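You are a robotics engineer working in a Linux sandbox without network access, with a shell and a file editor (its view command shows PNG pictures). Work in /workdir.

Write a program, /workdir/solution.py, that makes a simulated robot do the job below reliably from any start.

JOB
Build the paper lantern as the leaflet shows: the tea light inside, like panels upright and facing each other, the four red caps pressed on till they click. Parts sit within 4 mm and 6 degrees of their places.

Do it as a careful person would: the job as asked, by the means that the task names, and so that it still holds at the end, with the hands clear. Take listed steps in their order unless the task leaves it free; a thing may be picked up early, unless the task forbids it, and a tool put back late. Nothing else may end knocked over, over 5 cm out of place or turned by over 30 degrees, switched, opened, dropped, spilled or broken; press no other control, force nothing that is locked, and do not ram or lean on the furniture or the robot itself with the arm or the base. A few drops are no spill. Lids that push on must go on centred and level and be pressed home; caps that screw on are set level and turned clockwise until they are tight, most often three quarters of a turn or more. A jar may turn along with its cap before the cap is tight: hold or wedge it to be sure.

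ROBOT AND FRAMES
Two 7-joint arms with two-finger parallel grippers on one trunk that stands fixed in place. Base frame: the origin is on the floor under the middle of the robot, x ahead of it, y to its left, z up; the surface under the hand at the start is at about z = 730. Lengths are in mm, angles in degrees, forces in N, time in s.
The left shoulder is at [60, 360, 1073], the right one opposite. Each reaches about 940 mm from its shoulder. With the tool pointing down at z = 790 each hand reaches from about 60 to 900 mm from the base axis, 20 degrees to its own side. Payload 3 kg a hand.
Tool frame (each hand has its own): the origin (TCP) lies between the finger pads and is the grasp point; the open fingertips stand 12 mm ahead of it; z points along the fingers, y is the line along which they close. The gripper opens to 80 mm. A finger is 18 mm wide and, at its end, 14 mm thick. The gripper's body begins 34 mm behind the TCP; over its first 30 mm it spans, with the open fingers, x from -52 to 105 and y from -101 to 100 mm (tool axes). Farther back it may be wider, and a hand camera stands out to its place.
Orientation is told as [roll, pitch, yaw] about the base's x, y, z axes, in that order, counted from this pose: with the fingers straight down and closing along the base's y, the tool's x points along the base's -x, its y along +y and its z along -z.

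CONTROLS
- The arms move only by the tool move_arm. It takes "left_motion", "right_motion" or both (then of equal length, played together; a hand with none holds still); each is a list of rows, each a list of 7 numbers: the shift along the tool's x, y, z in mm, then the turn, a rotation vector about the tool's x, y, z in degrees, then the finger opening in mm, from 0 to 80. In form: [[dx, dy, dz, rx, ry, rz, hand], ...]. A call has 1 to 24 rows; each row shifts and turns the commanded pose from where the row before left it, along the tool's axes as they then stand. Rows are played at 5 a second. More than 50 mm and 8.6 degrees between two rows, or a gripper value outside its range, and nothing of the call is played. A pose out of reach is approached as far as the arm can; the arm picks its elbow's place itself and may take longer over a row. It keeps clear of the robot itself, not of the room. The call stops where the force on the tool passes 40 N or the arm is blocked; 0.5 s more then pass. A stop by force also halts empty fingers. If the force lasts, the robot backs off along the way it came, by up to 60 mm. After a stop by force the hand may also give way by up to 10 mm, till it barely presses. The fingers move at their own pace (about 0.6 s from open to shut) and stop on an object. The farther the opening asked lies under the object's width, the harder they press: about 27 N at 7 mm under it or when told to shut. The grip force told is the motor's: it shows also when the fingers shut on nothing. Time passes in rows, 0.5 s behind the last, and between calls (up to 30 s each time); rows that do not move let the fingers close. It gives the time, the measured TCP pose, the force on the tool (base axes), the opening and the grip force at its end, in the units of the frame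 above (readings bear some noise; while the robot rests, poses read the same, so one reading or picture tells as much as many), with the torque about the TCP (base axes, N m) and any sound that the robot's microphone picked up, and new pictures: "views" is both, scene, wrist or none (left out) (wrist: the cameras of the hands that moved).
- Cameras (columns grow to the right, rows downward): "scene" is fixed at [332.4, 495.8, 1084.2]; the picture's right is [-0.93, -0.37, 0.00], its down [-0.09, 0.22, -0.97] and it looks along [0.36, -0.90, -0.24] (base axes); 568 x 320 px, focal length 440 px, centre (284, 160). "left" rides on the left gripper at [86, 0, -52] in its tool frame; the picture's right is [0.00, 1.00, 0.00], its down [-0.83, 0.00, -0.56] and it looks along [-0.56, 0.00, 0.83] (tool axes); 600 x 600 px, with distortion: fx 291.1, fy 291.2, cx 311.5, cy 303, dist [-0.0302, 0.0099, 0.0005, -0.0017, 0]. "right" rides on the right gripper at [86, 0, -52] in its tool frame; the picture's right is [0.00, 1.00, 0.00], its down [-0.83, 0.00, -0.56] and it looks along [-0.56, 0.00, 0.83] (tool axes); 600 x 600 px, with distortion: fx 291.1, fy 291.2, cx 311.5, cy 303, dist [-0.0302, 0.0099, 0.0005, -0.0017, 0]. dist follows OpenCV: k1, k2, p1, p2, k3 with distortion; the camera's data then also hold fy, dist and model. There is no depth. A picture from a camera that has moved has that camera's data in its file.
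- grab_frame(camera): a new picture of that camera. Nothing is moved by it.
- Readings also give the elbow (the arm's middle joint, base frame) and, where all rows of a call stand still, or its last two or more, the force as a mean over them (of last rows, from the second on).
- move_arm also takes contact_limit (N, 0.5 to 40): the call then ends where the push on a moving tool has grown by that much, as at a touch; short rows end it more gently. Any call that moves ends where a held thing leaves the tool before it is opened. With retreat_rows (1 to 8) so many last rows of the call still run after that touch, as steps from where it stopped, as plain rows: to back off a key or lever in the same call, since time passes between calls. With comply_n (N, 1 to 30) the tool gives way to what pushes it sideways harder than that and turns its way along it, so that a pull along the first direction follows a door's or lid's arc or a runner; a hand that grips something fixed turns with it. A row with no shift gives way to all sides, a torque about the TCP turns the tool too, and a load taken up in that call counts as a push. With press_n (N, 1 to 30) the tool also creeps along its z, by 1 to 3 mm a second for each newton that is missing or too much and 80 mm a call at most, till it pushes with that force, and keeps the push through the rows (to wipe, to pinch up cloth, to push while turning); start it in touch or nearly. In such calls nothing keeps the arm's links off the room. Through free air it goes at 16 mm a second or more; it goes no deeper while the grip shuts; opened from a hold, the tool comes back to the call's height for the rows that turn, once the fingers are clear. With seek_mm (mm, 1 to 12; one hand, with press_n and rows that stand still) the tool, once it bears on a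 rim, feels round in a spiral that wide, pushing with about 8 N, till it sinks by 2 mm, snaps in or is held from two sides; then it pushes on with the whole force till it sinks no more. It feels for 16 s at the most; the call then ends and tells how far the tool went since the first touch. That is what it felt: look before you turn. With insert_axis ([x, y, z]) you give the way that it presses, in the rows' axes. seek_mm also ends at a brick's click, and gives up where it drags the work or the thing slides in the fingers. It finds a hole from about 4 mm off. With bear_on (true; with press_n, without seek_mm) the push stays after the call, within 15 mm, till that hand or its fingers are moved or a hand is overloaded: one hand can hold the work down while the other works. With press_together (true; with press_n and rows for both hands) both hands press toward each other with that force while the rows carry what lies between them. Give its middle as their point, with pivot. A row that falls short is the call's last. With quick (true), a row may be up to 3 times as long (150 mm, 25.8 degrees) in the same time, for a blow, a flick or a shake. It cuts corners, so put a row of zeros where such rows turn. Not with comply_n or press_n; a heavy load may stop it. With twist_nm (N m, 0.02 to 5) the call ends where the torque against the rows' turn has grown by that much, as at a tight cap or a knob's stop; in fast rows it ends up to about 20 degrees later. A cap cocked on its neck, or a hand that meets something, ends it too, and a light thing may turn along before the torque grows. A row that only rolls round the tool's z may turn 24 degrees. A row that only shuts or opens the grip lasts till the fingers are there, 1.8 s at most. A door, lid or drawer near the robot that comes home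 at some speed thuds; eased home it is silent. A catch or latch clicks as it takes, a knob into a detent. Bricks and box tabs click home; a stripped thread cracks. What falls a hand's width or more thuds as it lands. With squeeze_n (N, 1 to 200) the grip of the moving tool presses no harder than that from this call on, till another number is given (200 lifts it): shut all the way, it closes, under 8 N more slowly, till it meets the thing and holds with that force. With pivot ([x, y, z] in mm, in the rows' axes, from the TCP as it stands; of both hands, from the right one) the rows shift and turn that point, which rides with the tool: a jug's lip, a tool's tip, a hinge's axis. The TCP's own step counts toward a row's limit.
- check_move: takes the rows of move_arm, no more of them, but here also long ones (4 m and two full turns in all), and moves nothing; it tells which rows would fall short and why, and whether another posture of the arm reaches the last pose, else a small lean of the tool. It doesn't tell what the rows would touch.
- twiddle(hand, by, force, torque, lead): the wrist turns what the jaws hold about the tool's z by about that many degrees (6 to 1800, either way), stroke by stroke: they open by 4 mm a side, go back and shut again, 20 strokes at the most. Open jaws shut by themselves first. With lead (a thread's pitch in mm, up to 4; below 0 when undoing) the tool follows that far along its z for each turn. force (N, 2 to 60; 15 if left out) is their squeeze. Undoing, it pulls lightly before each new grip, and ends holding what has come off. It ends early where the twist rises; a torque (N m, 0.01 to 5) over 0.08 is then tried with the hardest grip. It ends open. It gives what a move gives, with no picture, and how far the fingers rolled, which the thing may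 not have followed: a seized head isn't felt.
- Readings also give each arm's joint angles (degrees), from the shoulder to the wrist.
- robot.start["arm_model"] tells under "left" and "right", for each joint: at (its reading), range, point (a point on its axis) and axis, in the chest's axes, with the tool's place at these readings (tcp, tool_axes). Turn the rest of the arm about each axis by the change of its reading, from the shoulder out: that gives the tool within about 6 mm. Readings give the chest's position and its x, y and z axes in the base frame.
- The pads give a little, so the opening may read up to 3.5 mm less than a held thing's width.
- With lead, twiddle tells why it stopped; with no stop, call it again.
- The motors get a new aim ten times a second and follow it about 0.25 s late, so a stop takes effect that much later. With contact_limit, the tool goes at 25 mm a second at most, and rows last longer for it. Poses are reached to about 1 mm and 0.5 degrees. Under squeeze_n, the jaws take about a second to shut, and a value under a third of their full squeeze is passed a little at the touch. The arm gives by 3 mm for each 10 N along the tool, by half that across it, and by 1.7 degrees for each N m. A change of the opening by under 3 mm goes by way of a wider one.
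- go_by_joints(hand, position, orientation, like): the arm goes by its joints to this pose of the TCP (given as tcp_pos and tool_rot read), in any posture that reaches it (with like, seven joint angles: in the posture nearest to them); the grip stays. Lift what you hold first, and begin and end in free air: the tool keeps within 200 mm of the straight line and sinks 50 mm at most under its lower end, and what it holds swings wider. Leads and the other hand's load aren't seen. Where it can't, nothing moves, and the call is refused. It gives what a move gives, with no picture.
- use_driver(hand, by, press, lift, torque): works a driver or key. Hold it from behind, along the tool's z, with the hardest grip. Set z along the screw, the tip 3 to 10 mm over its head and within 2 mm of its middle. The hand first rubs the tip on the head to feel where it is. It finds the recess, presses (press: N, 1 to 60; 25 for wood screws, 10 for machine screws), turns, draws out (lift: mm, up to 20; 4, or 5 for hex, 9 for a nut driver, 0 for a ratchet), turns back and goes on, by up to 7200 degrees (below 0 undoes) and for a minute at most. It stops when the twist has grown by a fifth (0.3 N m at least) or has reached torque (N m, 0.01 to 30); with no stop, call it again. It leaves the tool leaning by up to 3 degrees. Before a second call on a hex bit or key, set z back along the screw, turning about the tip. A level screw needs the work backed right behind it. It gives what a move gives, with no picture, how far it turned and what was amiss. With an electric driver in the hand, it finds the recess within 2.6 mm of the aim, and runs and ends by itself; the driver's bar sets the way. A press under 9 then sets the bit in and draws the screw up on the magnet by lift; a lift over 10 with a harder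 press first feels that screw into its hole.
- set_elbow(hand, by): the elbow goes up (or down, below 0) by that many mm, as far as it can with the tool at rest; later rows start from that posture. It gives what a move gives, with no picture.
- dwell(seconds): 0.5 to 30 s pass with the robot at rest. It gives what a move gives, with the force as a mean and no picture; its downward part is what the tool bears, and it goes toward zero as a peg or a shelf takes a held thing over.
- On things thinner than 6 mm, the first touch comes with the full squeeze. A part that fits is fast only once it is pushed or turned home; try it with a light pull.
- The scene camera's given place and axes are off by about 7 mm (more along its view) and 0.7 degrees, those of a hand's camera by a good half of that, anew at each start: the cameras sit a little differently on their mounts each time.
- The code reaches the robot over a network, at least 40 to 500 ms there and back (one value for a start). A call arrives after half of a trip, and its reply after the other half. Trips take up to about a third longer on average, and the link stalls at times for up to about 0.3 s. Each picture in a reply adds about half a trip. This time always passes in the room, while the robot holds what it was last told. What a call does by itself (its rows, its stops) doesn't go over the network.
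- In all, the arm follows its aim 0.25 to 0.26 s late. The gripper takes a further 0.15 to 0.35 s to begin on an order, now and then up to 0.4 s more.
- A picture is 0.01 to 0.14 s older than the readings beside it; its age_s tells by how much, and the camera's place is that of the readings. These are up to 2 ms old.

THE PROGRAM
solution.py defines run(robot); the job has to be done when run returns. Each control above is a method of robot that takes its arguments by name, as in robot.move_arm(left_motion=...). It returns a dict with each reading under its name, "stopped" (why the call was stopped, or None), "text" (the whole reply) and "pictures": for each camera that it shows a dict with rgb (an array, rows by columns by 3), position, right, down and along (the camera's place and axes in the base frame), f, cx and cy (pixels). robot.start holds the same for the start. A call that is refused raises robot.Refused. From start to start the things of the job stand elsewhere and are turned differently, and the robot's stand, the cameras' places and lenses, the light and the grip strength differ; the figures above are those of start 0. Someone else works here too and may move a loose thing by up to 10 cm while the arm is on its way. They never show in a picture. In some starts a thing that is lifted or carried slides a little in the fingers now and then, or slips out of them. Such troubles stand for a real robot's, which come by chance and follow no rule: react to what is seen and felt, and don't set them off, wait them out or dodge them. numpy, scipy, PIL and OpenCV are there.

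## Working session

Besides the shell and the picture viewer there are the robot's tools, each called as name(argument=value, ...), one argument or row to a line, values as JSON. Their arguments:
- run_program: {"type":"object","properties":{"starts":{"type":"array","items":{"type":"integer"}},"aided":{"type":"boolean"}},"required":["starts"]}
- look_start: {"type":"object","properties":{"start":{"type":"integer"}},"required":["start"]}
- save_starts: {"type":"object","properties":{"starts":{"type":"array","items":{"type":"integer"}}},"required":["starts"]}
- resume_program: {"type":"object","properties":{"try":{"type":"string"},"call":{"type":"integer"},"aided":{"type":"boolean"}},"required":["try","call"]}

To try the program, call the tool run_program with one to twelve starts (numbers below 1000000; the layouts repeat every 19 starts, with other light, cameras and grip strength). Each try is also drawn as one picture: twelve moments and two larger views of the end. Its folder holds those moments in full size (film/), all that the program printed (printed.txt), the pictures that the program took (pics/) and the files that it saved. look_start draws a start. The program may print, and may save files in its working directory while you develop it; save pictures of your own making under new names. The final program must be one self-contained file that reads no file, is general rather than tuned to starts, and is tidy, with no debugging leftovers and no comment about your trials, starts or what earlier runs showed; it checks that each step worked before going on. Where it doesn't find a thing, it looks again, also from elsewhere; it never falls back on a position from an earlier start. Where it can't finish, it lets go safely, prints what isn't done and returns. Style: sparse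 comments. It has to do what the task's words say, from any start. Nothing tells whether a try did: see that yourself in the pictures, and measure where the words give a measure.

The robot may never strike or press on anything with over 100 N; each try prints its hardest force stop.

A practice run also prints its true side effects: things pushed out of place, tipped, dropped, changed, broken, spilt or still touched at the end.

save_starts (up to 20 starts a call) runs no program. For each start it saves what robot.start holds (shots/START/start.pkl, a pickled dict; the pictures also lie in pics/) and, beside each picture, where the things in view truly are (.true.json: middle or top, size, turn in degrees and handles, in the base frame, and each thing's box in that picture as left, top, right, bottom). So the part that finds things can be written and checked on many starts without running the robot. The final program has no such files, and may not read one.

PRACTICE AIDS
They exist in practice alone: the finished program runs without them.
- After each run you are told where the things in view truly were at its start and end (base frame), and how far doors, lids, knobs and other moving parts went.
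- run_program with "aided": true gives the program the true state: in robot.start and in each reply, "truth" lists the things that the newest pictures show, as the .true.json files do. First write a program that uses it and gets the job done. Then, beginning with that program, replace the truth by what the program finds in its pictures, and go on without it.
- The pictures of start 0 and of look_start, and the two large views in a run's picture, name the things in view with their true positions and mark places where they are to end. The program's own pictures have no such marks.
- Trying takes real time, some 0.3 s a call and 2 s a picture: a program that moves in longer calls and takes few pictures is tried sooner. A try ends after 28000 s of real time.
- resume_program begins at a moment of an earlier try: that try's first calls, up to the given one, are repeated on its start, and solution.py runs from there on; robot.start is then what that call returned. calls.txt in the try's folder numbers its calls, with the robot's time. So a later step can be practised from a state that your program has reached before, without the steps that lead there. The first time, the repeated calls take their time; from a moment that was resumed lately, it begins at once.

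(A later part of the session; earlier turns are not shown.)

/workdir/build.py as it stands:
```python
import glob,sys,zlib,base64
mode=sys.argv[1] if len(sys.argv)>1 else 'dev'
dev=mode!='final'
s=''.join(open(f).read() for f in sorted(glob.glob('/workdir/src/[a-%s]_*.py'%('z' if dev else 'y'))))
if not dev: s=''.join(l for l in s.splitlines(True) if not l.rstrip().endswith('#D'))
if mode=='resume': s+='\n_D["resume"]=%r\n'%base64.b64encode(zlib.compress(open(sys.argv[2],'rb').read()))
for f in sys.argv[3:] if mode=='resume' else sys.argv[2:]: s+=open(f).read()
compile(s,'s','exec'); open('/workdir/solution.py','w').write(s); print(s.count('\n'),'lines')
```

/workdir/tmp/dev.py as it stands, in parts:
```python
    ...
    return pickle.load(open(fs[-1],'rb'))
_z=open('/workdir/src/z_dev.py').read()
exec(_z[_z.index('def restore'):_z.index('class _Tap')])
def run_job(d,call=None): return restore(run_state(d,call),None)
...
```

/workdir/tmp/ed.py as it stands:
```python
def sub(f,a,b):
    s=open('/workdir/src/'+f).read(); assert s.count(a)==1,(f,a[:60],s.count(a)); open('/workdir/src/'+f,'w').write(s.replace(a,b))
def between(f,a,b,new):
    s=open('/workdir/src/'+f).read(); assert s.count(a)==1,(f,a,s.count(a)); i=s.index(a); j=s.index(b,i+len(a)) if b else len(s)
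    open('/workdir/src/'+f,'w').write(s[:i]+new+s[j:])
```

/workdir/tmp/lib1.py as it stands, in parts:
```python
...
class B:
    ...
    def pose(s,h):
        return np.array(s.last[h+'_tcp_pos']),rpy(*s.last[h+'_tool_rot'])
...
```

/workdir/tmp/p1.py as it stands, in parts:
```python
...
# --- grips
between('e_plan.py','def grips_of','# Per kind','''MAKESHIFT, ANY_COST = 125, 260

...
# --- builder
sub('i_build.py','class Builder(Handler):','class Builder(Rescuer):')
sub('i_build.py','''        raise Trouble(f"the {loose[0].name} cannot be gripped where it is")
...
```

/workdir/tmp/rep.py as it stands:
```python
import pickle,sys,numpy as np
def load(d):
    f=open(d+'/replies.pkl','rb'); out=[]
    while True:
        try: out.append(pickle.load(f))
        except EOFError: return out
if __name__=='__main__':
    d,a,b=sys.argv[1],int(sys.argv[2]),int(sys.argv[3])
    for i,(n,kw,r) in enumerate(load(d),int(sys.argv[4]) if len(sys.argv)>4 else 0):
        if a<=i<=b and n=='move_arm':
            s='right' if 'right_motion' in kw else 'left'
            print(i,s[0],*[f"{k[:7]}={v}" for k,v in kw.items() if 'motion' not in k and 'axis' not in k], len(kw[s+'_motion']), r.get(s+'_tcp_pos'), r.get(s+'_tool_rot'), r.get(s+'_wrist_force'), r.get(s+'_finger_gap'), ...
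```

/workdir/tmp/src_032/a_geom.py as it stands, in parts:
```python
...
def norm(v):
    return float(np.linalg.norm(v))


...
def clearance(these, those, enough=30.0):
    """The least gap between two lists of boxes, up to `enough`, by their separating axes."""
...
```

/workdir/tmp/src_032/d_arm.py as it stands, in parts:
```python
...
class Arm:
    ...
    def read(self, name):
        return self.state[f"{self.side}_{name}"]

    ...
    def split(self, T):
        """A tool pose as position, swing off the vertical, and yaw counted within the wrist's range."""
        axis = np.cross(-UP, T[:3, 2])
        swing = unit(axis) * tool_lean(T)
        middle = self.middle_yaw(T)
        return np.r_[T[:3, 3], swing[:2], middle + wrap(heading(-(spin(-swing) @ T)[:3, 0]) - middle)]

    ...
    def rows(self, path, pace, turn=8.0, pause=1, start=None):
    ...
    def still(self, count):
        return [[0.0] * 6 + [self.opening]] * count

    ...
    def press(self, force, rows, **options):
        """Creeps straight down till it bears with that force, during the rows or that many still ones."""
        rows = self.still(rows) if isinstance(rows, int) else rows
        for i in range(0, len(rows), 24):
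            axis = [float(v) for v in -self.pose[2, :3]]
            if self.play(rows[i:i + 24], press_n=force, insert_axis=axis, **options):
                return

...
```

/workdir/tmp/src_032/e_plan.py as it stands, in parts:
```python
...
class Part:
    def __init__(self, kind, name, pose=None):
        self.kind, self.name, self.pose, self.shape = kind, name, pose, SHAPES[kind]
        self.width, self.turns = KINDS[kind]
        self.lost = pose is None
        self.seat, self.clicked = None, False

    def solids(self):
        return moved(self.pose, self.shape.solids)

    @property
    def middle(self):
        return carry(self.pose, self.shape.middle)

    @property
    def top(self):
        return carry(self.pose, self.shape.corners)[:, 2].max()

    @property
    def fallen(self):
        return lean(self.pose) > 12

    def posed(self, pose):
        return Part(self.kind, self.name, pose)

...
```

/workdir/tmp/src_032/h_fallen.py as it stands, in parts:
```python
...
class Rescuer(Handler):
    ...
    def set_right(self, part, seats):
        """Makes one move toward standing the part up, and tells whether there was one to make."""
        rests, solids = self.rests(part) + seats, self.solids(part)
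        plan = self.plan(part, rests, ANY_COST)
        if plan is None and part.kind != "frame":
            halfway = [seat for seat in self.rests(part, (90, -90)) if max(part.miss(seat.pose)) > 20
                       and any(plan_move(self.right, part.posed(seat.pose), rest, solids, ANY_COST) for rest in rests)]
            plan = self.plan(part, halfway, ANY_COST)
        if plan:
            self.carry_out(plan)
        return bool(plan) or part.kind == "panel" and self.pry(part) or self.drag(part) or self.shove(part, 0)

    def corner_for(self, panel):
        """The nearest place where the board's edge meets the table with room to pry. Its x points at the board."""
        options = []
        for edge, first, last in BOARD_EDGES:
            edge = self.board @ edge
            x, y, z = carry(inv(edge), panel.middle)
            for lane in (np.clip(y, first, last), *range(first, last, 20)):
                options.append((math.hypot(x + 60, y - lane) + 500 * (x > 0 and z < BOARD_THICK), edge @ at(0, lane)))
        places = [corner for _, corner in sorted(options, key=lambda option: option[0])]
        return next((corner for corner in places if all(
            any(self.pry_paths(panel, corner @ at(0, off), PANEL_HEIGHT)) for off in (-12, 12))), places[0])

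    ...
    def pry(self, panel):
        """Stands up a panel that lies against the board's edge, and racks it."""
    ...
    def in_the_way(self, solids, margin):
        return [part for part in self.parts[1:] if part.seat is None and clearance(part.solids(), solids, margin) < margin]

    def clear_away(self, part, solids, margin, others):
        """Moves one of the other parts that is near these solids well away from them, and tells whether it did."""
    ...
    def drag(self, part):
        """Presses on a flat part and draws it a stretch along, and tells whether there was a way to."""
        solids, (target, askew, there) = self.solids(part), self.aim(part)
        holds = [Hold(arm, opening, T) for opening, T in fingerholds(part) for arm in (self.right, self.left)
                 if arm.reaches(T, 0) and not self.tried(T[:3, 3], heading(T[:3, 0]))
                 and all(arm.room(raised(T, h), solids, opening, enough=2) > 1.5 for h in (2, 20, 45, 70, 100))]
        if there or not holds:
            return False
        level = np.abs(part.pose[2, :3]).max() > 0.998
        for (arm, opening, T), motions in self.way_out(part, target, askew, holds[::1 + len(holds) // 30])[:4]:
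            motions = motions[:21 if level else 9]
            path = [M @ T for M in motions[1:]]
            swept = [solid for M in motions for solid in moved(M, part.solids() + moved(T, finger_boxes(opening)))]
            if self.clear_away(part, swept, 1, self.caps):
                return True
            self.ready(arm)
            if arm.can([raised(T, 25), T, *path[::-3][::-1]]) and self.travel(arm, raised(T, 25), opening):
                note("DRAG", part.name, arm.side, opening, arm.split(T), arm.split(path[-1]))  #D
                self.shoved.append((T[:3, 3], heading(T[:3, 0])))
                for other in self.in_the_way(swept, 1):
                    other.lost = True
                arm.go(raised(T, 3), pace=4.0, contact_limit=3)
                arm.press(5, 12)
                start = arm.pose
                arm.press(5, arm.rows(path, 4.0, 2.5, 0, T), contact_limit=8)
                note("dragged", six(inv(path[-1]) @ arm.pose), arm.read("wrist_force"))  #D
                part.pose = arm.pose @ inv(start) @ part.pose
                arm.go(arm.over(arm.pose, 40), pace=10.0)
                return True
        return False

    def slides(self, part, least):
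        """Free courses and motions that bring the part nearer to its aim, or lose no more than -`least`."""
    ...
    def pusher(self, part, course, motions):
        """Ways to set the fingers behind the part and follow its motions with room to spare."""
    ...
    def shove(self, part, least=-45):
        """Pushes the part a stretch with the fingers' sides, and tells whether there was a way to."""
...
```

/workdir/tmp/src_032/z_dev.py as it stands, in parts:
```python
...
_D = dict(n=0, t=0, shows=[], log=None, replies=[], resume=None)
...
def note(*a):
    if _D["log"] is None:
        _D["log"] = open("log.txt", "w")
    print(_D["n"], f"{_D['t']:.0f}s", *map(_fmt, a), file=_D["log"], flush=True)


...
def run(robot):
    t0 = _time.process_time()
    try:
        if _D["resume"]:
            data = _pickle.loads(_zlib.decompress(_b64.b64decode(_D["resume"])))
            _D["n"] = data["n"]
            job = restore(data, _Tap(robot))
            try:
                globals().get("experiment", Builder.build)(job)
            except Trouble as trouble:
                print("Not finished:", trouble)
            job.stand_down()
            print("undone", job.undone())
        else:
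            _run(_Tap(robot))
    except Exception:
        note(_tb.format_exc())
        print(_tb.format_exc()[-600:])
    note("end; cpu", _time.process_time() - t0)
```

```bash
cd /workdir && python3 - <<'E'
import sys; sys.path.insert(0,'tmp')
from ed import *
sub('h_fallen.py','''self.pry(part) or self.drag(part) or self.shove(part, 0)
''','''self.pry(part) or self.slide(part)

    def slide(self, part):
        """Draws a level part along and pushes a slanted one. After a try that got it nowhere, the other way comes first."""
        ways = [functools.partial(self.shove, least=0), self.drag]
        stuck = sum(norm(part.middle - place) < 15 for place in part.trail)
        part.trail.append(part.middle)
        return any(way(part) for way in ways[::-1 if (part.level + stuck) % 2 else 1])
''')
sub('h_fallen.py','''        level = np.abs(part.pose[2, :3]).max() > 0.998
''','')
sub('h_fallen.py','21 if level else 9','21 if part.level else 9')
sub('h_fallen.py','''                start = arm.pose
                arm.press(5, arm.rows(path, 4.0, 2.5, 0, T), contact_limit=8)
''','''                start = arm.pose
                if abs(start[2, 3] - T[2, 3]) < 10:
                    arm.press(5, arm.still(2) + arm.rows(path, 4.0, 2.5, 0, T), contact_limit=16)
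''')
sub('h_fallen.py','''        return [part for part in self.parts[1:] if part.seat is None and clearance(part.solids(), solids, margin) < margin]''',
'''        loose = [part for part in self.parts[1:] if part.seat is None and part.pose is not None]
        return [part for part in loose if clearance(part.solids(), solids, margin) < margin]''')
sub('e_plan.py','''        self.seat, self.clicked = None, False

    def solids''','''        self.seat, self.clicked = None, False
        self.trail = []

    def solids''')
sub('e_plan.py','''    def posed(self''','''    @property
    def level(self):
        return bool(np.abs(self.pose[2, :3]).max() > 0.998)

    def posed(self''')
E
cat > tmp/t26.py <<'E'
exec(open('/workdir/tmp/dev.py').read())
for call in (386,420,470,520,560):
    job=run_job('runs/029_start39',386) if call==386 else run_job('runs/033_start39',call)
    part=next(p for p in job.parts if p.seat is None and p.fallen)
    t=time.time(); n=0
    for course,motions in itertools.islice(job.slides(part,0),60):
        n+=1
        ways=list(itertools.islice(job.pusher(part,course,motions),1))
        if ways: print(call,part.middle,course,len(motions),ways[0].arm.side,ways[0].opening,ways[0].arm.split(ways[0].start)); break
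    else: print(call,'none',n)
    print(time.time()-t)
E
ls runs/033_start39 | grep check | head -8; python3 tmp/t26.py
```

```text
check_0406.pkl
check_0443.pkl
check_0508.pkl
check_0519.pkl
check_0555.pkl
check_0587.pkl
check_0624.pkl
check_0656.pkl
386 none 12
4.394281625747681
420 none 12
4.429153680801392
470 none 12
4.871716022491455
520 [699.33  89.76 759.63] 89.83539880638713 14 left 0 [699.13  22.76 765.07  -0.    -0.    -0.16]
0.16672587394714355
560 [700.02  82.82 759.88] 89.73891421596997 14 left 0 [699.71  15.83 765.07  -0.    -0.    -0.26]
0.17474675178527832
```

```bash
cd /workdir && python3 - <<'E'
import sys; sys.path.insert(0,'tmp')
from ed import *
between('h_fallen.py','    def slide(self, part):','    def corner_for','''    def slide(self, part):
        """Draws a level part along and pushes a slanted one. Tries that got it nowhere change the method."""
        stuck = sum(norm(part.middle - place) < 15 for place in part.trail)
        part.trail.append(part.middle)
        if stuck > 1 and self.clear_away(part, part.solids(), 30, self.parts):
            return True
        ways = [functools.partial(self.shove, least=0), self.drag]
        return any(way(part) for way in ways[::-1 if (part.level + stuck) % 2 else 1])

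''')
sub('z_dev.py','''            data = _pickle.loads(_zlib.decompress(_b64.b64decode(_D["resume"])))
''','''            data = min((_pickle.loads(_zlib.decompress(_b64.b64decode(r))) for r in _D["resume"]),
                       key=lambda d: norm(np.subtract(d["state"]["right_tcp_pos"], robot.start.get("right_tcp_pos", 0))) + 0.05 * abs(d["state"]["t"] - robot.start["t"]))
''')
s=open('build.py').read()
s=s.replace('''%base64.b64encode(zlib.compress(open(sys.argv[2],'rb').read()))''','''%[base64.b64encode(zlib.compress(open(f,'rb').read())) for f in sys.argv[2].split(',')]''')
open('build.py','w').write(s)
E
for s in 36 31; do grep "TROUBLE\|DROP\|SHOVE\|PRY" runs/029_start$s/log.txt | cut -c1-110 | head -16; echo; done; python3 - <<'E'
import sys; sys.path.insert(0,'/workdir/tmp')
from rep import load
for d,cs in (('36',(292,309,326,343)),('31',(386,408,422,435)),('39',(386,)),('42',(535,555))):
    R=load('/workdir/runs/029_start'+d)
    print(d,[(c,R[c][0],'right_tcp_pos' in R[c][2],'t' in R[c][2]) for c in cs])
E
```

```text
129 214s DROP post 10 13
130 219s TROUBLE the post slipped out of the fingers
167 306s SHOVE post right 180.00 8 0 (776.8 -290.7 759.8 0.0 15.0 -0.0) False
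252 441s TROUBLE the post slipped out of the fingers
288 519s SHOVE post right 210.00 8 36 (817.7 -100.0 780.8 7.5 -13.0 210.0) False
305 555s SHOVE post right 270.00 14 0 (800.0 -65.9 766.8 -0.0 -15.0 180.0) False
322 591s SHOVE post right 270.00 14 0 (800.0 -66.3 759.8 -0.0 -15.0 180.0) False
339 632s SHOVE post right 270.00 14 0 (793.7 -68.0 759.8 -0.0 -15.0 180.0) False
356 667s SHOVE post right 105.00 2 0 (815.0 -206.6 757.9 0.0 -0.0 15.0) False
374 712s SHOVE post right 270.00 14 0 (790.7 -65.5 766.8 -0.0 -15.0 180.0) False
390 754s SHOVE post right 240.00 2 0 (807.2 -92.8 766.8 -7.5 -13.0 -30.0) False
422 824s TROUBLE the base is not where it was
482 948s SHOVE post right 255.00 4 0 (796.3 -75.8 766.8 -3.9 -14.5 -15.0) False
499 985s SHOVE post right 300.00 2 0 (746.0 -68.1 767.8 -26.0 -15.0 120.0) False
516 1037s SHOVE post right 270.00 4 0 (789.8 -74.9 759.8 -0.0 -15.0 -0.0) False
533 1078s SHOVE post right 285.00 2 0 (759.2 -66.7 764.9 -0.0 -0.0 -75.0) False

73 125s TROUBLE the tea light is not where it was
290 483s DROP blossom panel 12 16
291 488s TROUBLE the blossom panel slipped out of the fingers
328 560s SHOVE blossom panel right 90.12 14 0 (785.4 -60.9 793.5 0.1 -30.0 180.1) False
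362 647s SHOVE blossom panel left -7.45 2 0 (752.8 140.7 750.5 -14.9 1.9 -97.5) False
382 701s SHOVE blossom panel left 0.37 2 0 (772.1 137.3 750.5 -15.0 -0.1 -89.6) False
399 740s SHOVE blossom panel left 0.11 2 0 (792.3 138.9 744.5 -30.0 -0.1 -89.9) True
422 777s TROUBLE the blossom panel cannot be gripped where it is
435 812s TROUBLE the blossom panel cannot be gripped where it is
449 849s TROUBLE the blossom panel cannot be gripped where it is
462 884s TROUBLE the blossom panel cannot be gripped where it is
476 922s TROUBLE the blossom panel cannot be gripped where it is
485 966s TROUBLE the blossom panel cannot be gripped where it is

36 [(292, 'move_arm', True, True), (309, 'move_arm', True, True), (326, 'move_arm', True, True), (343, 'move_arm', True, True)]
31 [(386, 'move_arm', True, True), (408, 'move_arm', True, True), (422, 'grab_frame', False, False), (435, 'grab_frame', False, False)]
39 [(386, 'grab_frame', False, False)]
42 [(535, 'grab_frame', False, False), (555, 'grab_frame', False, False)]
```

```bash
cd /workdir && python3 - <<'E'
import sys; sys.path.insert(0,'tmp')
from ed import *
between('z_dev.py','            data = min((_pickle','            _D["n"] = data','''            def key(d, s=robot.start):
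                if "right_tcp_pos" in s:
                    return sum(norm(d[a]["pose"][:3, 3] - s[a + "_tcp_pos"]) for a in ("left", "right"))
                return sum(norm((d[a]["pose"] @ d[a]["mount"])[:3, 3] - p["position"]) for a, p in s["pictures"].items() if a != "scene")
            data = min((_pickle.loads(_zlib.decompress(_b64.b64decode(r))) for r in _D["resume"]), key=key)
            note("resume", data["n"], key(data))
''')
E
python3 build.py resume runs/029_start39/check_0386.pkl,runs/029_start36/check_0326.pkl,runs/029_start31/check_0408.pkl,runs/029_start42/check_0555.pkl
```

```text
2314 lines
```

resume_program(
  try="029_start39",
  call=386,
)

```text
start 39: the program ran to its end; ended at 4065 s after 1550 calls; force stops 1, the hardest at 40 N; side effects: none; picture: runs/034_start39/film.png
truly, at the start (base frame, mm): battery tea light middle [518.0, -354.0, 757.0], turned 106.0 degrees; lantern post middle [597.0, -35.0, 813.0], turned -90.0 degrees; lantern post middle [649.0, -35.0, 813.0], turned -90.0 degrees; lantern post middle [701.0, -35.0, 813.0], turned -90.0 degrees; lantern post middle [753.0, -35.0, 813.0], turned -90.0 degrees; red blossom paper panel middle [581.0, 85.0, 793.0], turned -90.0 degrees; red blossom paper panel middle [697.0, 85.0, 793.0], turned -90.0 degrees; blue wave paper panel middle [639.0, 85.0, 793.0], turned -90.0 degrees; blue wave paper panel middle [755.0, 85.0, 793.0], turned -90.0 degrees; lantern top frame middle [675.0, -440.0, 755.0], turned -90.0 degrees; red lantern cap middle [577.0, -223.0, 748.0], turned 44.0 degrees; red lantern cap middle [443.0, -156.0, 739.0], turned 17.0 degrees; red lantern cap middle [597.0, -168.0, 748.0], turned -22.0 degrees; red lantern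 cap middle [594.0, -349.0, 748.0], turned 144.0 degrees; lantern base middle [705.0, -180.0, 755.0], turned -90.0 degrees; lantern board middle [772.0, -180.0, 744.0], turned -90.0 degrees
truly, at the end (base frame, mm): battery tea light middle [704.0, -179.0, 783.0], turned 127.0 degrees; lantern post middle [653.0, -127.0, 819.0], turned 0.0 degrees; lantern post middle [757.0, -127.0, 819.0], turned -91.0 degrees; lantern post middle [653.0, -232.0, 819.0], turned -90.0 degrees; lantern post middle [757.0, -231.0, 819.0], turned -90.0 degrees; red blossom paper panel middle [653.0, -180.0, 819.0], turned -91.0 degrees; red blossom paper panel middle [682.0, 223.0, 732.0], turned -90.0 degrees; blue wave paper panel middle [583.0, 84.0, 793.0], turned -90.0 degrees; blue wave paper panel middle [757.0, 86.0, 793.0], turned -90.0 degrees; lantern top frame middle [675.0, -440.0, 755.0], turned -90.0 degrees; red lantern cap middle [577.0, -223.0, 748.0], turned 44.0 degrees; red lantern cap middle [443.0, -156.0, 739.0], turned 17.0 degrees; red lantern cap middle [597.0, -168.0, 748.0], turned -22.0 degrees; red lantern cap middle [594.0, -349.0, 748.0], turned 144.0 degrees
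the blossom panel cannot be gripped where it is
the blossom panel cannot be gripped where it is
the blossom panel cannot be gripped where it is
Not finished: the step took too many moves
undone ['the blossom panels', 'the wave panels', 'the top frame', 'the caps']
```

resume_program(
  try="029_start42",
  call=555,
)

```text
start 42: the program ran to its end; ended at 1009 s after 77 calls; force stops 0; side effects: none; picture: runs/035_start42/film.png
truly, at the start (base frame, mm): battery tea light middle [571.0, -456.0, 757.0], turned -20.0 degrees; lantern post middle [597.0, -135.0, 813.0], turned -90.0 degrees; lantern post middle [649.0, -135.0, 813.0], turned -90.0 degrees; lantern post middle [701.0, -135.0, 813.0], turned -90.0 degrees; lantern post middle [753.0, -135.0, 813.0], turned -90.0 degrees; red blossom paper panel middle [581.0, -15.0, 793.0], turned -90.0 degrees; red blossom paper panel middle [697.0, -15.0, 793.0], turned -90.0 degrees; blue wave paper panel middle [639.0, -15.0, 793.0], turned -90.0 degrees; blue wave paper panel middle [755.0, -15.0, 793.0], turned -90.0 degrees; lantern top frame middle [675.0, -540.0, 755.0], turned -90.0 degrees; red lantern cap middle [668.0, -447.0, 748.0], turned 67.0 degrees; red lantern cap middle [476.0, -340.0, 739.0], turned 25.0 degrees; red lantern cap middle [810.0, -133.0, 748.0], turned -63.0 degrees; red lantern cap middle [771.0, -92.0, 748.0], turned 95.0 degrees; lantern base middle [705.0, -280.0, 755.0], turned -90.0 degrees
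truly, at the end (base frame, mm): lantern post middle [757.0, -228.0, 819.0], turned -90.0 degrees; lantern post middle [653.0, -332.0, 819.0], turned -90.0 degrees; lantern post middle [653.0, -228.0, 819.0], turned 179.0 degrees; lantern post middle [757.0, -332.0, 819.0], turned -90.0 degrees; red blossom paper panel middle [756.0, -280.0, 819.0], turned -90.0 degrees; red blossom paper panel middle [653.0, -280.0, 819.0], turned -90.0 degrees; blue wave paper panel middle [704.0, -228.0, 819.0], turned -180.0 degrees; blue wave paper panel middle [705.0, -332.0, 819.0], turned -180.0 degrees; lantern top frame middle [705.0, -279.0, 879.0], turned 0.0 degrees; red lantern cap middle [653.0, -332.0, 893.0], turned 123.0 degrees; red lantern cap middle [756.0, -228.0, 893.0], turned 36.0 degrees; red lantern cap middle [757.0, -332.0, 893.0], turned -74.0 degrees; red lantern cap middle [653.0, -228.0, 893.0], turned 170.0 degrees
undone []
```

```bash
cd /workdir; for d in runs/034_* runs/035_*; do echo == $d; grep "resume\|TROUBLE\|DRAG\|dragged\|SHOVE\|pushed\|PRY\|leant\|untwist\|Error\|PICK" $d/log.txt | cut -c1-140 | head -40; done
```

```text
== runs/034_start39
0 0s resume 386 1.49
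402 726s DRAG blossom panel left 70.00 (720.5 75.6 778.4 -0.4 -11.8 -180.0) (720.5 155.6 778.4 -0.4 -11.8 -180.0)
406 738s dragged (-0.4 2.0 1.6 -0.4 0.1 0.1) [-2.40 -1.70 5.90]
418 763s untwist right [-126.70 60.70 127.70 147.40 -44.10 83.00 27.50]
463 859s DRAG blossom panel left 70.00 (672.5 76.4 771.7 -0.4 20.5 -0.0) (672.5 156.4 771.7 -0.4 20.5 -0.0)
467 871s dragged (-1.2 1.0 3.0 0.3 -0.2 0.2) [-1.70 -2.30 4.80]
490 912s PICK wave panel right 3.61 (641.5 85.0 840.2 0.0 2.2 89.8) 17 (580.1 84.6 840.1 0.0 0.0 90.0)
526 974s DRAG blossom panel right 70.00 (691.8 83.1 773.8 0.0 -30.9 180.1) (701.8 163.1 773.8 0.0 -30.9 180.1)
530 987s dragged (-0.5 -1.9 -2.3 -0.6 -0.2 -0.1) [-1.70 -1.70 6.60]
546 1024s untwist right [-138.20 49.90 133.60 148.60 -34.90 74.00 18.70]
563 1060s SHOVE blossom panel right 91.33 14 0 (701.6 24.4 768.0 0.7 -30.0 181.3) False
580 1096s DRAG blossom panel left 70.00 (721.1 90.5 778.1 -0.5 -10.9 -180.0) (721.1 170.5 778.1 -0.5 -10.9 -180.0)
584 1108s dragged (-1.1 1.2 1.5 -0.5 0.1 0.1) [-0.60 -1.90 5.00]
637 1221s DRAG blossom panel left 70.00 (703.5 91.3 776.1 -0.5 -24.4 -179.9) (703.5 171.3 776.1 -0.5 -24.4 -179.9)
641 1233s dragged (-2.1 1.6 0.1 -0.4 0.1 -0.0) [-1.70 -2.60 4.00]
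692 1339s DRAG blossom panel left 70.00 (679.6 92.5 771.9 -0.5 -25.7 -180.0) (679.6 172.5 771.9 -0.5 -25.7 -180.0)
696 1350s dragged (-2.7 2.5 2.7 -0.5 0.0 0.2) [-1.10 -2.70 4.80]
711 1375s untwist right [109.60 -34.00 -105.10 106.80 -32.90 77.30 16.00]
753 1467s SHOVE blossom panel left 89.46 14 0 (697.7 44.1 768.0 -0.3 -30.0 -180.5) False
755 1470s pushed 0 (-1.1 145.8 -1.3 -0.1 0.1 0.6)
776 1520s DRAG blossom panel left 0 (738.0 150.7 791.4 -0.4 -21.1 -180.4) (728.0 230.7 791.4 -0.4 -21.1 -180.4)
780 1533s dragged (-15.0 4.0 44.3 -0.2 0.2 -0.2) [2.00 -3.00 4.70]
781 1534s untwist left [134.60 -76.00 -114.40 102.10 -100.60 51.70 -117.80]
797 1571s untwist right [-136.50 50.90 133.30 148.40 -35.80 75.20 20.00]
828 1637s SHOVE blossom panel right 93.20 11 0 (705.0 37.4 768.0 1.7 -30.0 183.2) False
845 1675s DRAG blossom panel left 70.00 (720.7 113.1 778.5 -0.2 -12.0 -179.9) (720.7 193.1 778.5 -0.2 -12.0 -179.9)
849 1687s dragged (1.5 2.0 2.5 -0.5 0.2 -0.0) [-0.50 -3.00 4.70]
898 1788s untwist left [124.50 44.70 -141.10 149.70 27.90 70.40 -35.60]
905 1802s DRAG blossom panel left 0 (651.8 156.1 763.6 -7.1 -9.0 -89.5) (641.8 236.1 763.6 -7.1 -9.0 -89.5)
908 1812s dragged (-31.2 -8.1 21.7 0.3 -0.2 -0.1) [-1.00 0.20 1.00]
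959 1917s DRAG blossom panel left 0 (740.3 164.6 786.9 -0.3 -16.2 -87.9) (740.3 244.6 786.9 -0.3 -16.2 -87.9)
961 1922s dragged (-80.4 -4.9 10.3 0.2 -0.0 0.3) [0.50 0.10 2.50]
986 1973s SHOVE blossom panel right 92.66 11 0 (704.3 46.7 768.0 1.4 -30.0 182.7) False
988 1977s pushed 0 (4.4 108.3 1.9 1.3 -0.0 -1.9)
1013 2025s DRAG blossom panel left 80 (698.6 166.6 765.2 -18.6 -10.0 -88.9) (698.6 246.6 765.2 -18.6 -10.0 -88.9)
1017 2038s dragged (5.1 -1.5 11.5 0.3 0.1 -0.5) [0.40 -5.00 5.40]
1018 2039s untwist left [136.60 -59.10 -129.20 108.70 -51.30 27.70 -55.80]
1073 2158s DRAG blossom panel left 80 (698.4 148.0 771.2 -19.1 -9.8 -88.9) (698.4 228.0 771.2 -19.1 -9.8 -88.9)
1077 2171s dragged (2.5 -2.0 18.7 0.5 -0.1 -0.5) [-1.00 -5.30 4.60]
1129 2279s DRAG blossom panel left 0 (651.4 165.1 756.9 -19.8 -9.4 -88.1) (655.8 250.1 756.9 -20.7 -7.3 -94.1)
== runs/035_start42
0 0s resume 555 1.15
555 0s untwist right [127.90 -73.90 -95.20 90.40 -77.20 80.80 37.30]
560 920s PICK cap right 22.17 (771.6 -92.5 755.9 -0.3 -0.1 -54.8) 23.40 (653.1 -228.6 899.7 0.0 -0.0 15.0)
582 947s PICK cap right 1.61 (667.9 -447.9 754.4 -0.2 -0.2 -56.8) 30.40 (652.3 -332.7 898.2 0.0 -0.0 -0.0)
608 978s PICK cap right 0.28 (476.3 -340.8 744.7 0.1 0.3 5.2) 30.40 (756.7 -228.9 898.2 0.0 -0.0 15.0)
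```

```bash
cd /workdir && python3 tmp/rep.py runs/034_start39 563 566 386 | cut -c1-170; python3 tmp/rep.py runs/034_start39 753 757 386 | cut -c1-170; python3 tmp/rep.py runs/034_start39 828 831 386 | cut -c1-170; python3 tmp/rep.py runs/034_start39 986 990 386 | cut -c1-170; awk '$1>=1130' runs/034_start39/log.txt | grep -v "cover\|base seen\| top \|wave panel (\| way \|untwist\|out of reach\|changed by as" | cut -c1-130 | head -90
```

```text
563 r 10 [701.6, 24.2, 791.9] [0.0, 30.2, -178.4] [0.2, -1.2, -0.7] 0.0  
564 r contact=3 7 [702.2, 24.2, 769.9] [0.0, 30.3, -178.9] [-0.5, 0.0, -0.8] 0.0 stopped in row 
565 r contact=6 5 [702.9, 23.6, 809.6] [0.0, 30.3, -178.9] [0.3, 0.1, 0.1] 0.0  
753 l 12 [697.6, 45.3, 790.4] [0.1, 29.8, 179.5] [0.1, 0.3, -0.5] 0.0  
754 l contact=3 7 [697.4, 44.3, 770.3] [0.1, 29.7, 179.5] [-0.8, 0.3, -0.2] 0.0  
755 l contact=4 24 [697.5, 44.6, 770.1] [-0.3, 30.1, 179.3] [-0.4, 0.8, 1.4] 0.0 stopped in row 
756 l 3 [697.4, 38.4, 770.0] [-0.3, 30.1, 179.3] [0.3, -0.2, -0.9] 0.0  
757 l contact=6 5 [697.5, 38.5, 811.0] [-0.3, 30.1, 179.3] [0.5, -0.6, 0.0] 0.0  
828 r 23 [705.7, 39.7, 794.4] [-0.1, 30.1, -176.7] [-0.7, -1.2, -0.5] 0.4  
829 r contact=3 8 [704.9, 37.1, 770.2] [-0.1, 30.1, -176.7] [-0.5, -0.5, 0.6] 0.4 stopped in row 
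830 r contact=6 5 [706.1, 37.9, 809.5] [-0.1, 30.1, -176.8] [-0.2, -0.1, 0.3] 0.4  
986 r 9 [704.2, 48.0, 791.3] [0.3, 30.0, -177.0] [-0.9, -0.6, -0.3] 0.0  
987 r contact=3 7 [703.1, 45.9, 770.6] [-0.2, 30.0, -177.3] [-0.8, 0.8, 0.1] 0.0  
988 r contact=4 24 [703.0, 54.6, 770.1] [-0.2, 30.0, -177.8] [0.0, 0.6, 0.5] 0.0 stopped in row 
989 r 3 [704.8, 48.3, 771.1] [-0.2, 30.0, -177.8] [-0.6, 0.3, 0.1] 0.0  
990 r contact=6 5 [704.6, 47.6, 811.0] [-0.2, 30.0, -177.8] [0.5, -0.4, -0.5] 0.0  
1133 2291s dragged (0.9 0.1 10.9 -0.1 -0.4 0.3) [0.30 -4.60 5.90]
1148 2319s search blossom panel (700.3 124.6 761.2) (1.0 -0.0 0.1) 0.47 [[0.47 93] [0.47 87] [0.41 102] [0.41 78] [0.35 95]]
1169 2355s search blossom panel (700.8 125.7 764.5) (-1.0 -0.1 -0.2) 0.81 [[0.81 99] [0.81 99] [0.81 99] [0.81 81] [0.81 81]]
1169 2355s search blossom panel (695.1 94.7 810.1) (-1.0 -0.3 0.0) 0.39 [[0.45 122] [0.45 58] [0.39 89] [0.36 117] [0.36 91]]
1169 2355s search blossom panel (701.3 131.6 758.6) (-0.0 -0.9 0.4) 0.54 [[0.54 66] [0.51 114] [0.51 92] [0.50 88] [0.43 90]]
1169 2355s search blossom panel (655.0 98.5 814.1) (0.6 -0.2 -0.8) 0.29 [[0.29 141] [0.28 39] [0.25 109] [0.25 71]]
1178 2383s search blossom panel (701.0 125.6 764.8) (-1.0 -0.1 -0.1) 0.84 [[0.84 99] [0.84 99] [0.84 99] [0.84 99] [0.84 81]]
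1192 2419s DRAG blossom panel left 0 (745.4 170.7 771.2 -19.8 -9.4 -88.1) (749.9 245.8 771.2 -20.6 -7.3 -94.1)
1196 2432s dragged (6.0 -2.0 24.2 0.0 -0.2 0.1) [-0.10 -5.40 5.80]
1206 2447s search blossom panel (696.0 130.3 755.0) (-0.0 -0.9 0.5) 0.43 [[0.43 119] [0.43 61] [0.38 98] [0.38 84] [0.38 82]]
1223 2475s search blossom panel (700.9 126.5 764.9) (1.0 0.0 0.1) 0.76 [[0.76 96] [0.76 96] [0.76 96] [0.76 96] [0.76 84]]
1223 2475s search blossom panel (700.9 126.6 764.8) (1.0 0.0 0.1) 0.76 [[0.76 96] [0.76 84] [0.62 91] [0.62 89] [0.60 97]]
1223 2475s search blossom panel (702.5 103.0 818.1) (1.0 0.2 -0.2) 0.43 [[0.43 99] [0.43 81] [0.38 160] [0.38 120] [0.38 104]]
1223 2475s search blossom panel (660.4 83.3 833.5) (0.6 -0.3 0.7) 0.44 [[0.44 136] [0.44 44] [0.37 110] [0.37 71] [0.36 109]]
1232 2506s search blossom panel (701.1 126.4 764.6) (1.0 0.0 0.1) 0.82 [[0.82 96] [0.82 96] [0.82 96] [0.82 84] [0.82 84]]
1246 2540s DRAG blossom panel left 70.00 (652.4 129.6 772.6 -23.4 -6.6 1.6) (652.4 209.6 772.6 -23.4 -6.6 1.6)
1250 2553s dragged (-1.6 3.0 10.9 -0.1 -0.1 0.0) [-0.80 -4.60 5.60]
1264 2576s search blossom panel (704.1 126.4 762.2) (1.0 -0.0 -0.2) 0.37 [[0.37 102] [0.37 78] [0.36 122] [0.36 58] [0.33 127]]
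1282 2607s search blossom panel (700.9 126.1 765.4) (1.0 0.1 0.1) 0.80 [[0.80 97] [0.80 97] [0.80 97] [0.80 97] [0.80 97]]
1282 2607s search blossom panel (703.0 87.7 823.8) (1.0 0.1 -0.0) 0.49 [[0.49 91] [0.49 89] [0.40 130] [0.40 50] [0.39 95]]
1282 2607s search blossom panel (700.9 126.1 765.4) (-1.0 -0.1 -0.1) 0.80 [[0.80 97] [0.80 83] [0.62 93] [0.61 87] [0.58 92]]
1291 2639s search blossom panel (700.9 126.4 765.2) (1.0 0.0 0.1) 0.80 [[0.80 97] [0.80 97] [0.80 97] [0.80 83] [0.80 83]]
1305 2679s DRAG blossom panel left 0 (652.1 166.4 757.4 -21.7 -7.8 1.4) (652.1 246.4 757.4 -21.7 -7.8 1.4)
1309 2691s dragged (-0.3 1.0 10.6 -0.0 0.2 -0.0) [-0.60 -5.90 5.90]
1319 2705s search blossom panel (701.4 125.3 760.7) (1.0 0.0 0.0) 0.50 [[0.50 91] [0.50 89] [0.37 123] [0.37 57] [0.33 91]]
1337 2738s search blossom panel (701.5 127.0 764.4) (-1.0 -0.1 -0.1) 0.76 [[0.76 97] [0.76 97] [0.76 97] [0.76 97] [0.76 97]]
1337 2738s search blossom panel (701.5 127.1 764.2) (-1.0 -0.1 -0.1) 0.76 [[0.76 97] [0.76 83] [0.66 98] [0.66 82] [0.63 93]]
1337 2738s search blossom panel (697.8 75.4 828.5) (-0.3 -0.2 0.9) 0.39 [[0.39 160] [0.39 105] [0.39 75] [0.39 20] [0.37 169]]
1346 2769s search blossom panel (701.1 126.7 765.1) (1.0 0.1 0.1) 0.81 [[0.81 97] [0.81 97] [0.81 97] [0.81 83] [0.81 83]]
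1361 2807s DRAG blossom panel left 70.00 (699.3 132.0 777.9 -22.2 -7.9 -178.4) (699.3 212.0 777.9 -22.2 -7.9 -178.4)
1365 2819s dragged (-0.6 -4.8 16.3 -0.1 -0.3 0.1) [-0.20 -5.10 5.60]
1375 2833s search blossom panel (702.2 134.9 752.3) (-1.0 0.0 -0.2) 0.37 [[0.37 99] [0.36 81] [0.35 99] [0.35 81] [0.34 93]]
1396 2868s search blossom panel (700.6 126.2 761.7) (1.0 0.0 0.2) 0.78 [[0.78 99] [0.78 99] [0.78 99] [0.78 99] [0.78 99]]
1396 2868s search blossom panel (702.9 129.1 756.7) (1.0 0.1 0.1) 0.64 [[0.64 95] [0.64 94] [0.64 85] [0.64 85] [0.53 92]]
1396 2868s search blossom panel (703.1 95.2 804.0) (1.0 0.1 -0.2) 0.48 [[0.48 101] [0.48 79] [0.45 73] [0.44 108] [0.43 110]]
1396 2868s search blossom panel (686.7 97.1 797.2) (1.0 0.3 -0.1) 0.39 [[0.39 95] [0.38 85] [0.37 47] [0.36 133] [0.34 171]]
1405 2904s search blossom panel (701.0 126.2 760.9) (-1.0 -0.0 -0.2) 0.82 [[0.82 99] [0.82 99] [0.82 99] [0.82 99] [0.82 99]]
1419 2936s DRAG blossom panel left 0 (645.5 166.0 762.4 -8.1 5.6 0.4) (645.5 246.0 762.4 -8.1 5.6 0.4)
1423 2948s dragged (-1.7 2.1 17.5 -0.1 -0.1 0.1) [0.30 -4.50 5.00]
1433 2961s search blossom panel (693.3 137.7 760.3) (1.0 0.1 0.1) 0.39 [[0.39 95] [0.39 84] [0.37 104] [0.37 76] [0.36 100]]
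1451 2992s search blossom panel (698.0 132.7 757.7) (1.0 -0.1 0.0) 0.79 [[0.79 91] [0.79 91] [0.79 91] [0.79 91] [0.79 91]]
1451 2992s search blossom panel (698.0 132.7 757.7) (-1.0 0.1 -0.0) 0.79 [[0.79 91] [0.79 91] [0.79 91] [0.79 90] [0.79 90]]
1451 2992s search blossom panel (696.6 89.2 817.3) (0.3 -0.0 0.9) 0.36 [[0.44 113] [0.44 67] [0.42 118] [0.42 62] [0.40 65]]
1451 2992s search blossom panel (607.6 78.0 860.2) (-0.8 0.5 0.4) 0.40 [[0.40 113] [0.40 67] [0.39 155] [0.38 33] [0.38 26]]
1462 3032s search blossom panel (697.5 132.9 755.8) (-1.0 0.1 0.0) 0.62 [[0.62 90] [0.61 92] [0.61 91] [0.61 90] [0.61 90]]
1471 3049s search blossom panel (697.3 133.2 756.1) (-1.0 0.1 -0.0) 0.60 [[0.60 90] [0.60 90] [0.60 90] [0.60 90] [0.60 90]]
1488 3089s search blossom panel (611.3 78.1 855.9) (-0.8 0.5 0.4) 0.17 [[0.30 56] [0.29 124] [0.20 152] [0.19 28] [0.17 114]]
1504 3115s search blossom panel (698.1 132.5 758.0) (-1.0 0.1 -0.0) 0.79 [[0.79 91] [0.79 91] [0.79 91] [0.79 91] [0.79 91]]
1504 3115s search blossom panel (692.0 101.5 796.9) (-0.9 0.3 -0.3) 0.36 [[0.36 105] [0.36 92] [0.36 90] [0.36 89] [0.36 88]]
1504 3115s search blossom panel (267.8 -387.4 880.7) (0.9 0.3 -0.3) 0.42 [[0.42 105] [0.42 75] [0.34 151] [0.34 29] [0.23 143]]
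1504 3115s search blossom panel (311.9 -47.3 881.1) (-0.5 -0.4 -0.8) 0.23 [[0.23 140] [0.22 40] [0.21 151] [0.21 133] [0.21 48]]
1504 3115s search blossom panel (645.2 115.4 790.8) (1.0 0.1 -0.0) 0.26 [[0.26 91] [0.26 89] [0.24 50] [0.23 122] [0.23 58]]
1515 3164s search blossom panel (697.1 132.9 755.8) (1.0 -0.1 0.0) 0.60 [[0.60 90] [0.60 90] [0.60 90] [0.60 90] [0.60 90]]
1536 3218s DRAG blossom panel left 80 (699.1 172.8 769.8 0.0 -0.4 -93.1) (699.1 282.8 769.8 0.0 -0.4 -93.1)
1540 3231s dragged (-0.9 -0.9 27.4 0.3 -0.1 -0.2) [0.00 -4.20 4.40]
1550 3245s search blossom panel (698.5 152.3 749.5) (-0.3 -0.9 0.0) 0.26 [[0.30 99] [0.30 81] [0.28 128] [0.27 131] [0.27 57]]
1571 3281s search blossom panel (699.4 155.0 750.9) (1.0 -0.0 0.0) 0.78 [[0.78 91] [0.78 91] [0.78 91] [0.78 89] [0.78 89]]
1571 3281s search blossom panel (704.5 123.1 793.5) (-0.1 0.8 -0.5) 0.41 [[0.41 122] [0.40 58] [0.39 128] [0.38 130] [0.38 98]]
1571 3281s search blossom panel (690.6 114.9 806.5) (-0.8 0.4 -0.4) 0.36 [[0.36 113] [0.35 120] [0.33 60] [0.32 69]]
1571 3281s search blossom panel (635.4 -416.2 780.0) (0.9 0.3 -0.3) 0.19 [[0.19 106] [0.18 75]]
1582 3313s search blossom panel (698.3 155.7 750.4) (1.0 -0.0 0.0) 0.69 [[0.69 91] [0.69 89] [0.68 91] [0.68 91] [0.68 91]]
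1598 3353s SHOVE blossom panel right 88.79 8 0 (697.0 90.2 768.0 -0.6 -30.0 178.8) False
1600 3357s pushed 0 (-2.0 74.0 -0.0 -0.7 -0.1 1.2)
1614 3385s search blossom panel (697.7 162.9 747.9) (-1.0 0.0 -0.0) 0.66 [[0.66 92] [0.65 91] [0.65 90] [0.65 90] [0.65 90]]
1635 3437s DRAG blossom panel left 80 (698.0 205.3 747.7 -19.7 -1.4 -90.6) (698.0 275.3 747.7 -19.7 -1.4 -90.6)
1638 3448s dragged (-4.3 1.8 4.0 0.4 -0.1 -0.8) [0.70 -4.80 5.00]
1648 3462s search blossom panel (698.2 165.4 748.1) (-1.0 -0.0 -0.0) 0.58 [[0.58 91] [0.58 89] [0.53 91] [0.53 89] [0.45 110]]
1654 3482s SHOVE blossom panel right 90.57 8 0 (698.9 101.4 768.0 0.3 -30.0 180.6) False
1656 3485s pushed 0 (0.6 85.0 0.8 0.4 0.2 -0.2)
1670 3513s search blossom panel (697.8 163.1 748.3) (-1.0 0.0 -0.0) 0.67 [[0.67 91] [0.67 91] [0.67 91] [0.67 89] [0.67 89]]
1687 3556s DRAG blossom panel left 80 (698.2 205.5 748.2 -19.4 -1.1 89.3) (698.2 275.5 748.2 -19.4 -1.1 89.3)
1690 3566s dragged (-0.5 1.1 3.0 -0.4 0.4 -0.5) [-0.10 -4.00 3.10]
1700 3581s search blossom panel (698.7 162.8 748.8) (-1.0 0.0 0.0) 0.64 [[0.64 90] [0.64 90] [0.53 93] [0.53 87] [0.45 81]]
1717 3625s SHOVE blossom panel left 178.21 2 0 (773.2 160.5 754.0 -30.0 0.9 -91.8) True
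1722 3635s pushed 0.14 (-0.3 -0.5 -0.1 0.2 -0.0 -0.1)
1733 3652s search blossom panel (678.1 169.0 747.9) (-1.0 0.1 -0.0) 0.66 [[0.66 90] [0.66 90] [0.66 90] [0.66 90] [0.66 90]]
1736 3660s SHOVE blossom panel left 90.02 8 0 (678.2 103.5 767.0 -0.0 15.0 0.0) False
1738 3668s pushed 0 (-0.3 0.8 -0.4 0.0 -0.0 -0.1)
1749 3684s search blossom panel (677.5 186.9 739.3) (-1.0 -0.0 -0.0) 0.69 [[0.69 91] [0.69 91] [0.69 91] [0.69 90] [0.69 90]]
1752 3697s DRAG blossom panel left 80 (677.3 189.2 753.1 -9.6 -0.6 -89.6) (677.3 239.2 753.1 -9.6 -0.6 -89.6)
1755 3706s dragged (-0.8 0.5 5.1 0.3 0.0 -0.1) [-0.40 -2.40 4.30]
1765 3721s search blossom panel (680.0 201.0 737.3) (1.0 -0.0 -0.0) 0.68 [[0.68 90] [0.68 90] [0.68 90] [0.67 90] [0.65 90]]
1769 3734s DRAG blossom panel left 80 (680.1 202.9 751.1 -7.8 0.4 -90.5) (680.1 232.9 751.1 -7.8 0.4 -90.5)
1772 3742s dragged (1.4 -0.6 2.2 -0.2 0.3 0.3) [-0.10 -0.60 3.50]
1782 3755s search blossom panel (680.3 209.5 736.6) (1.0 -0.0 0.0) 0.66 [[0.66 90] [0.66 90] [0.66 90] [0.66 90] [0.66 90]]
1786 3769s DRAG blossom panel left 80 (680.3 210.7 750.5 -4.8 -0.1 -91.1) (680.3 240.7 750.5 -4.8 -0.1 -91.1)
1789 3777s dragged (-0.9 -1.4 1.4 0.1 -0.0 0.1) [-0.30 -3.20 3.90]
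1799 3792s search blossom panel (678.7 218.8 736.1) (1.0 -0.0 0.0) 0.62 [[0.62 92] [0.62 92] [0.62 88] [0.62 88] [0.61 91]]
1802 3803s DRAG blossom panel left 80 (678.4 220.2 750.0 -5.9 -1.3 -91.8) (678.4 240.2 750.0 -5.9 -1.3 -91.8)
1805 3811s dragged (1.9 -0.5 1.5 0.1 -0.2 0.0) [-0.60 0.80 0.90]
```

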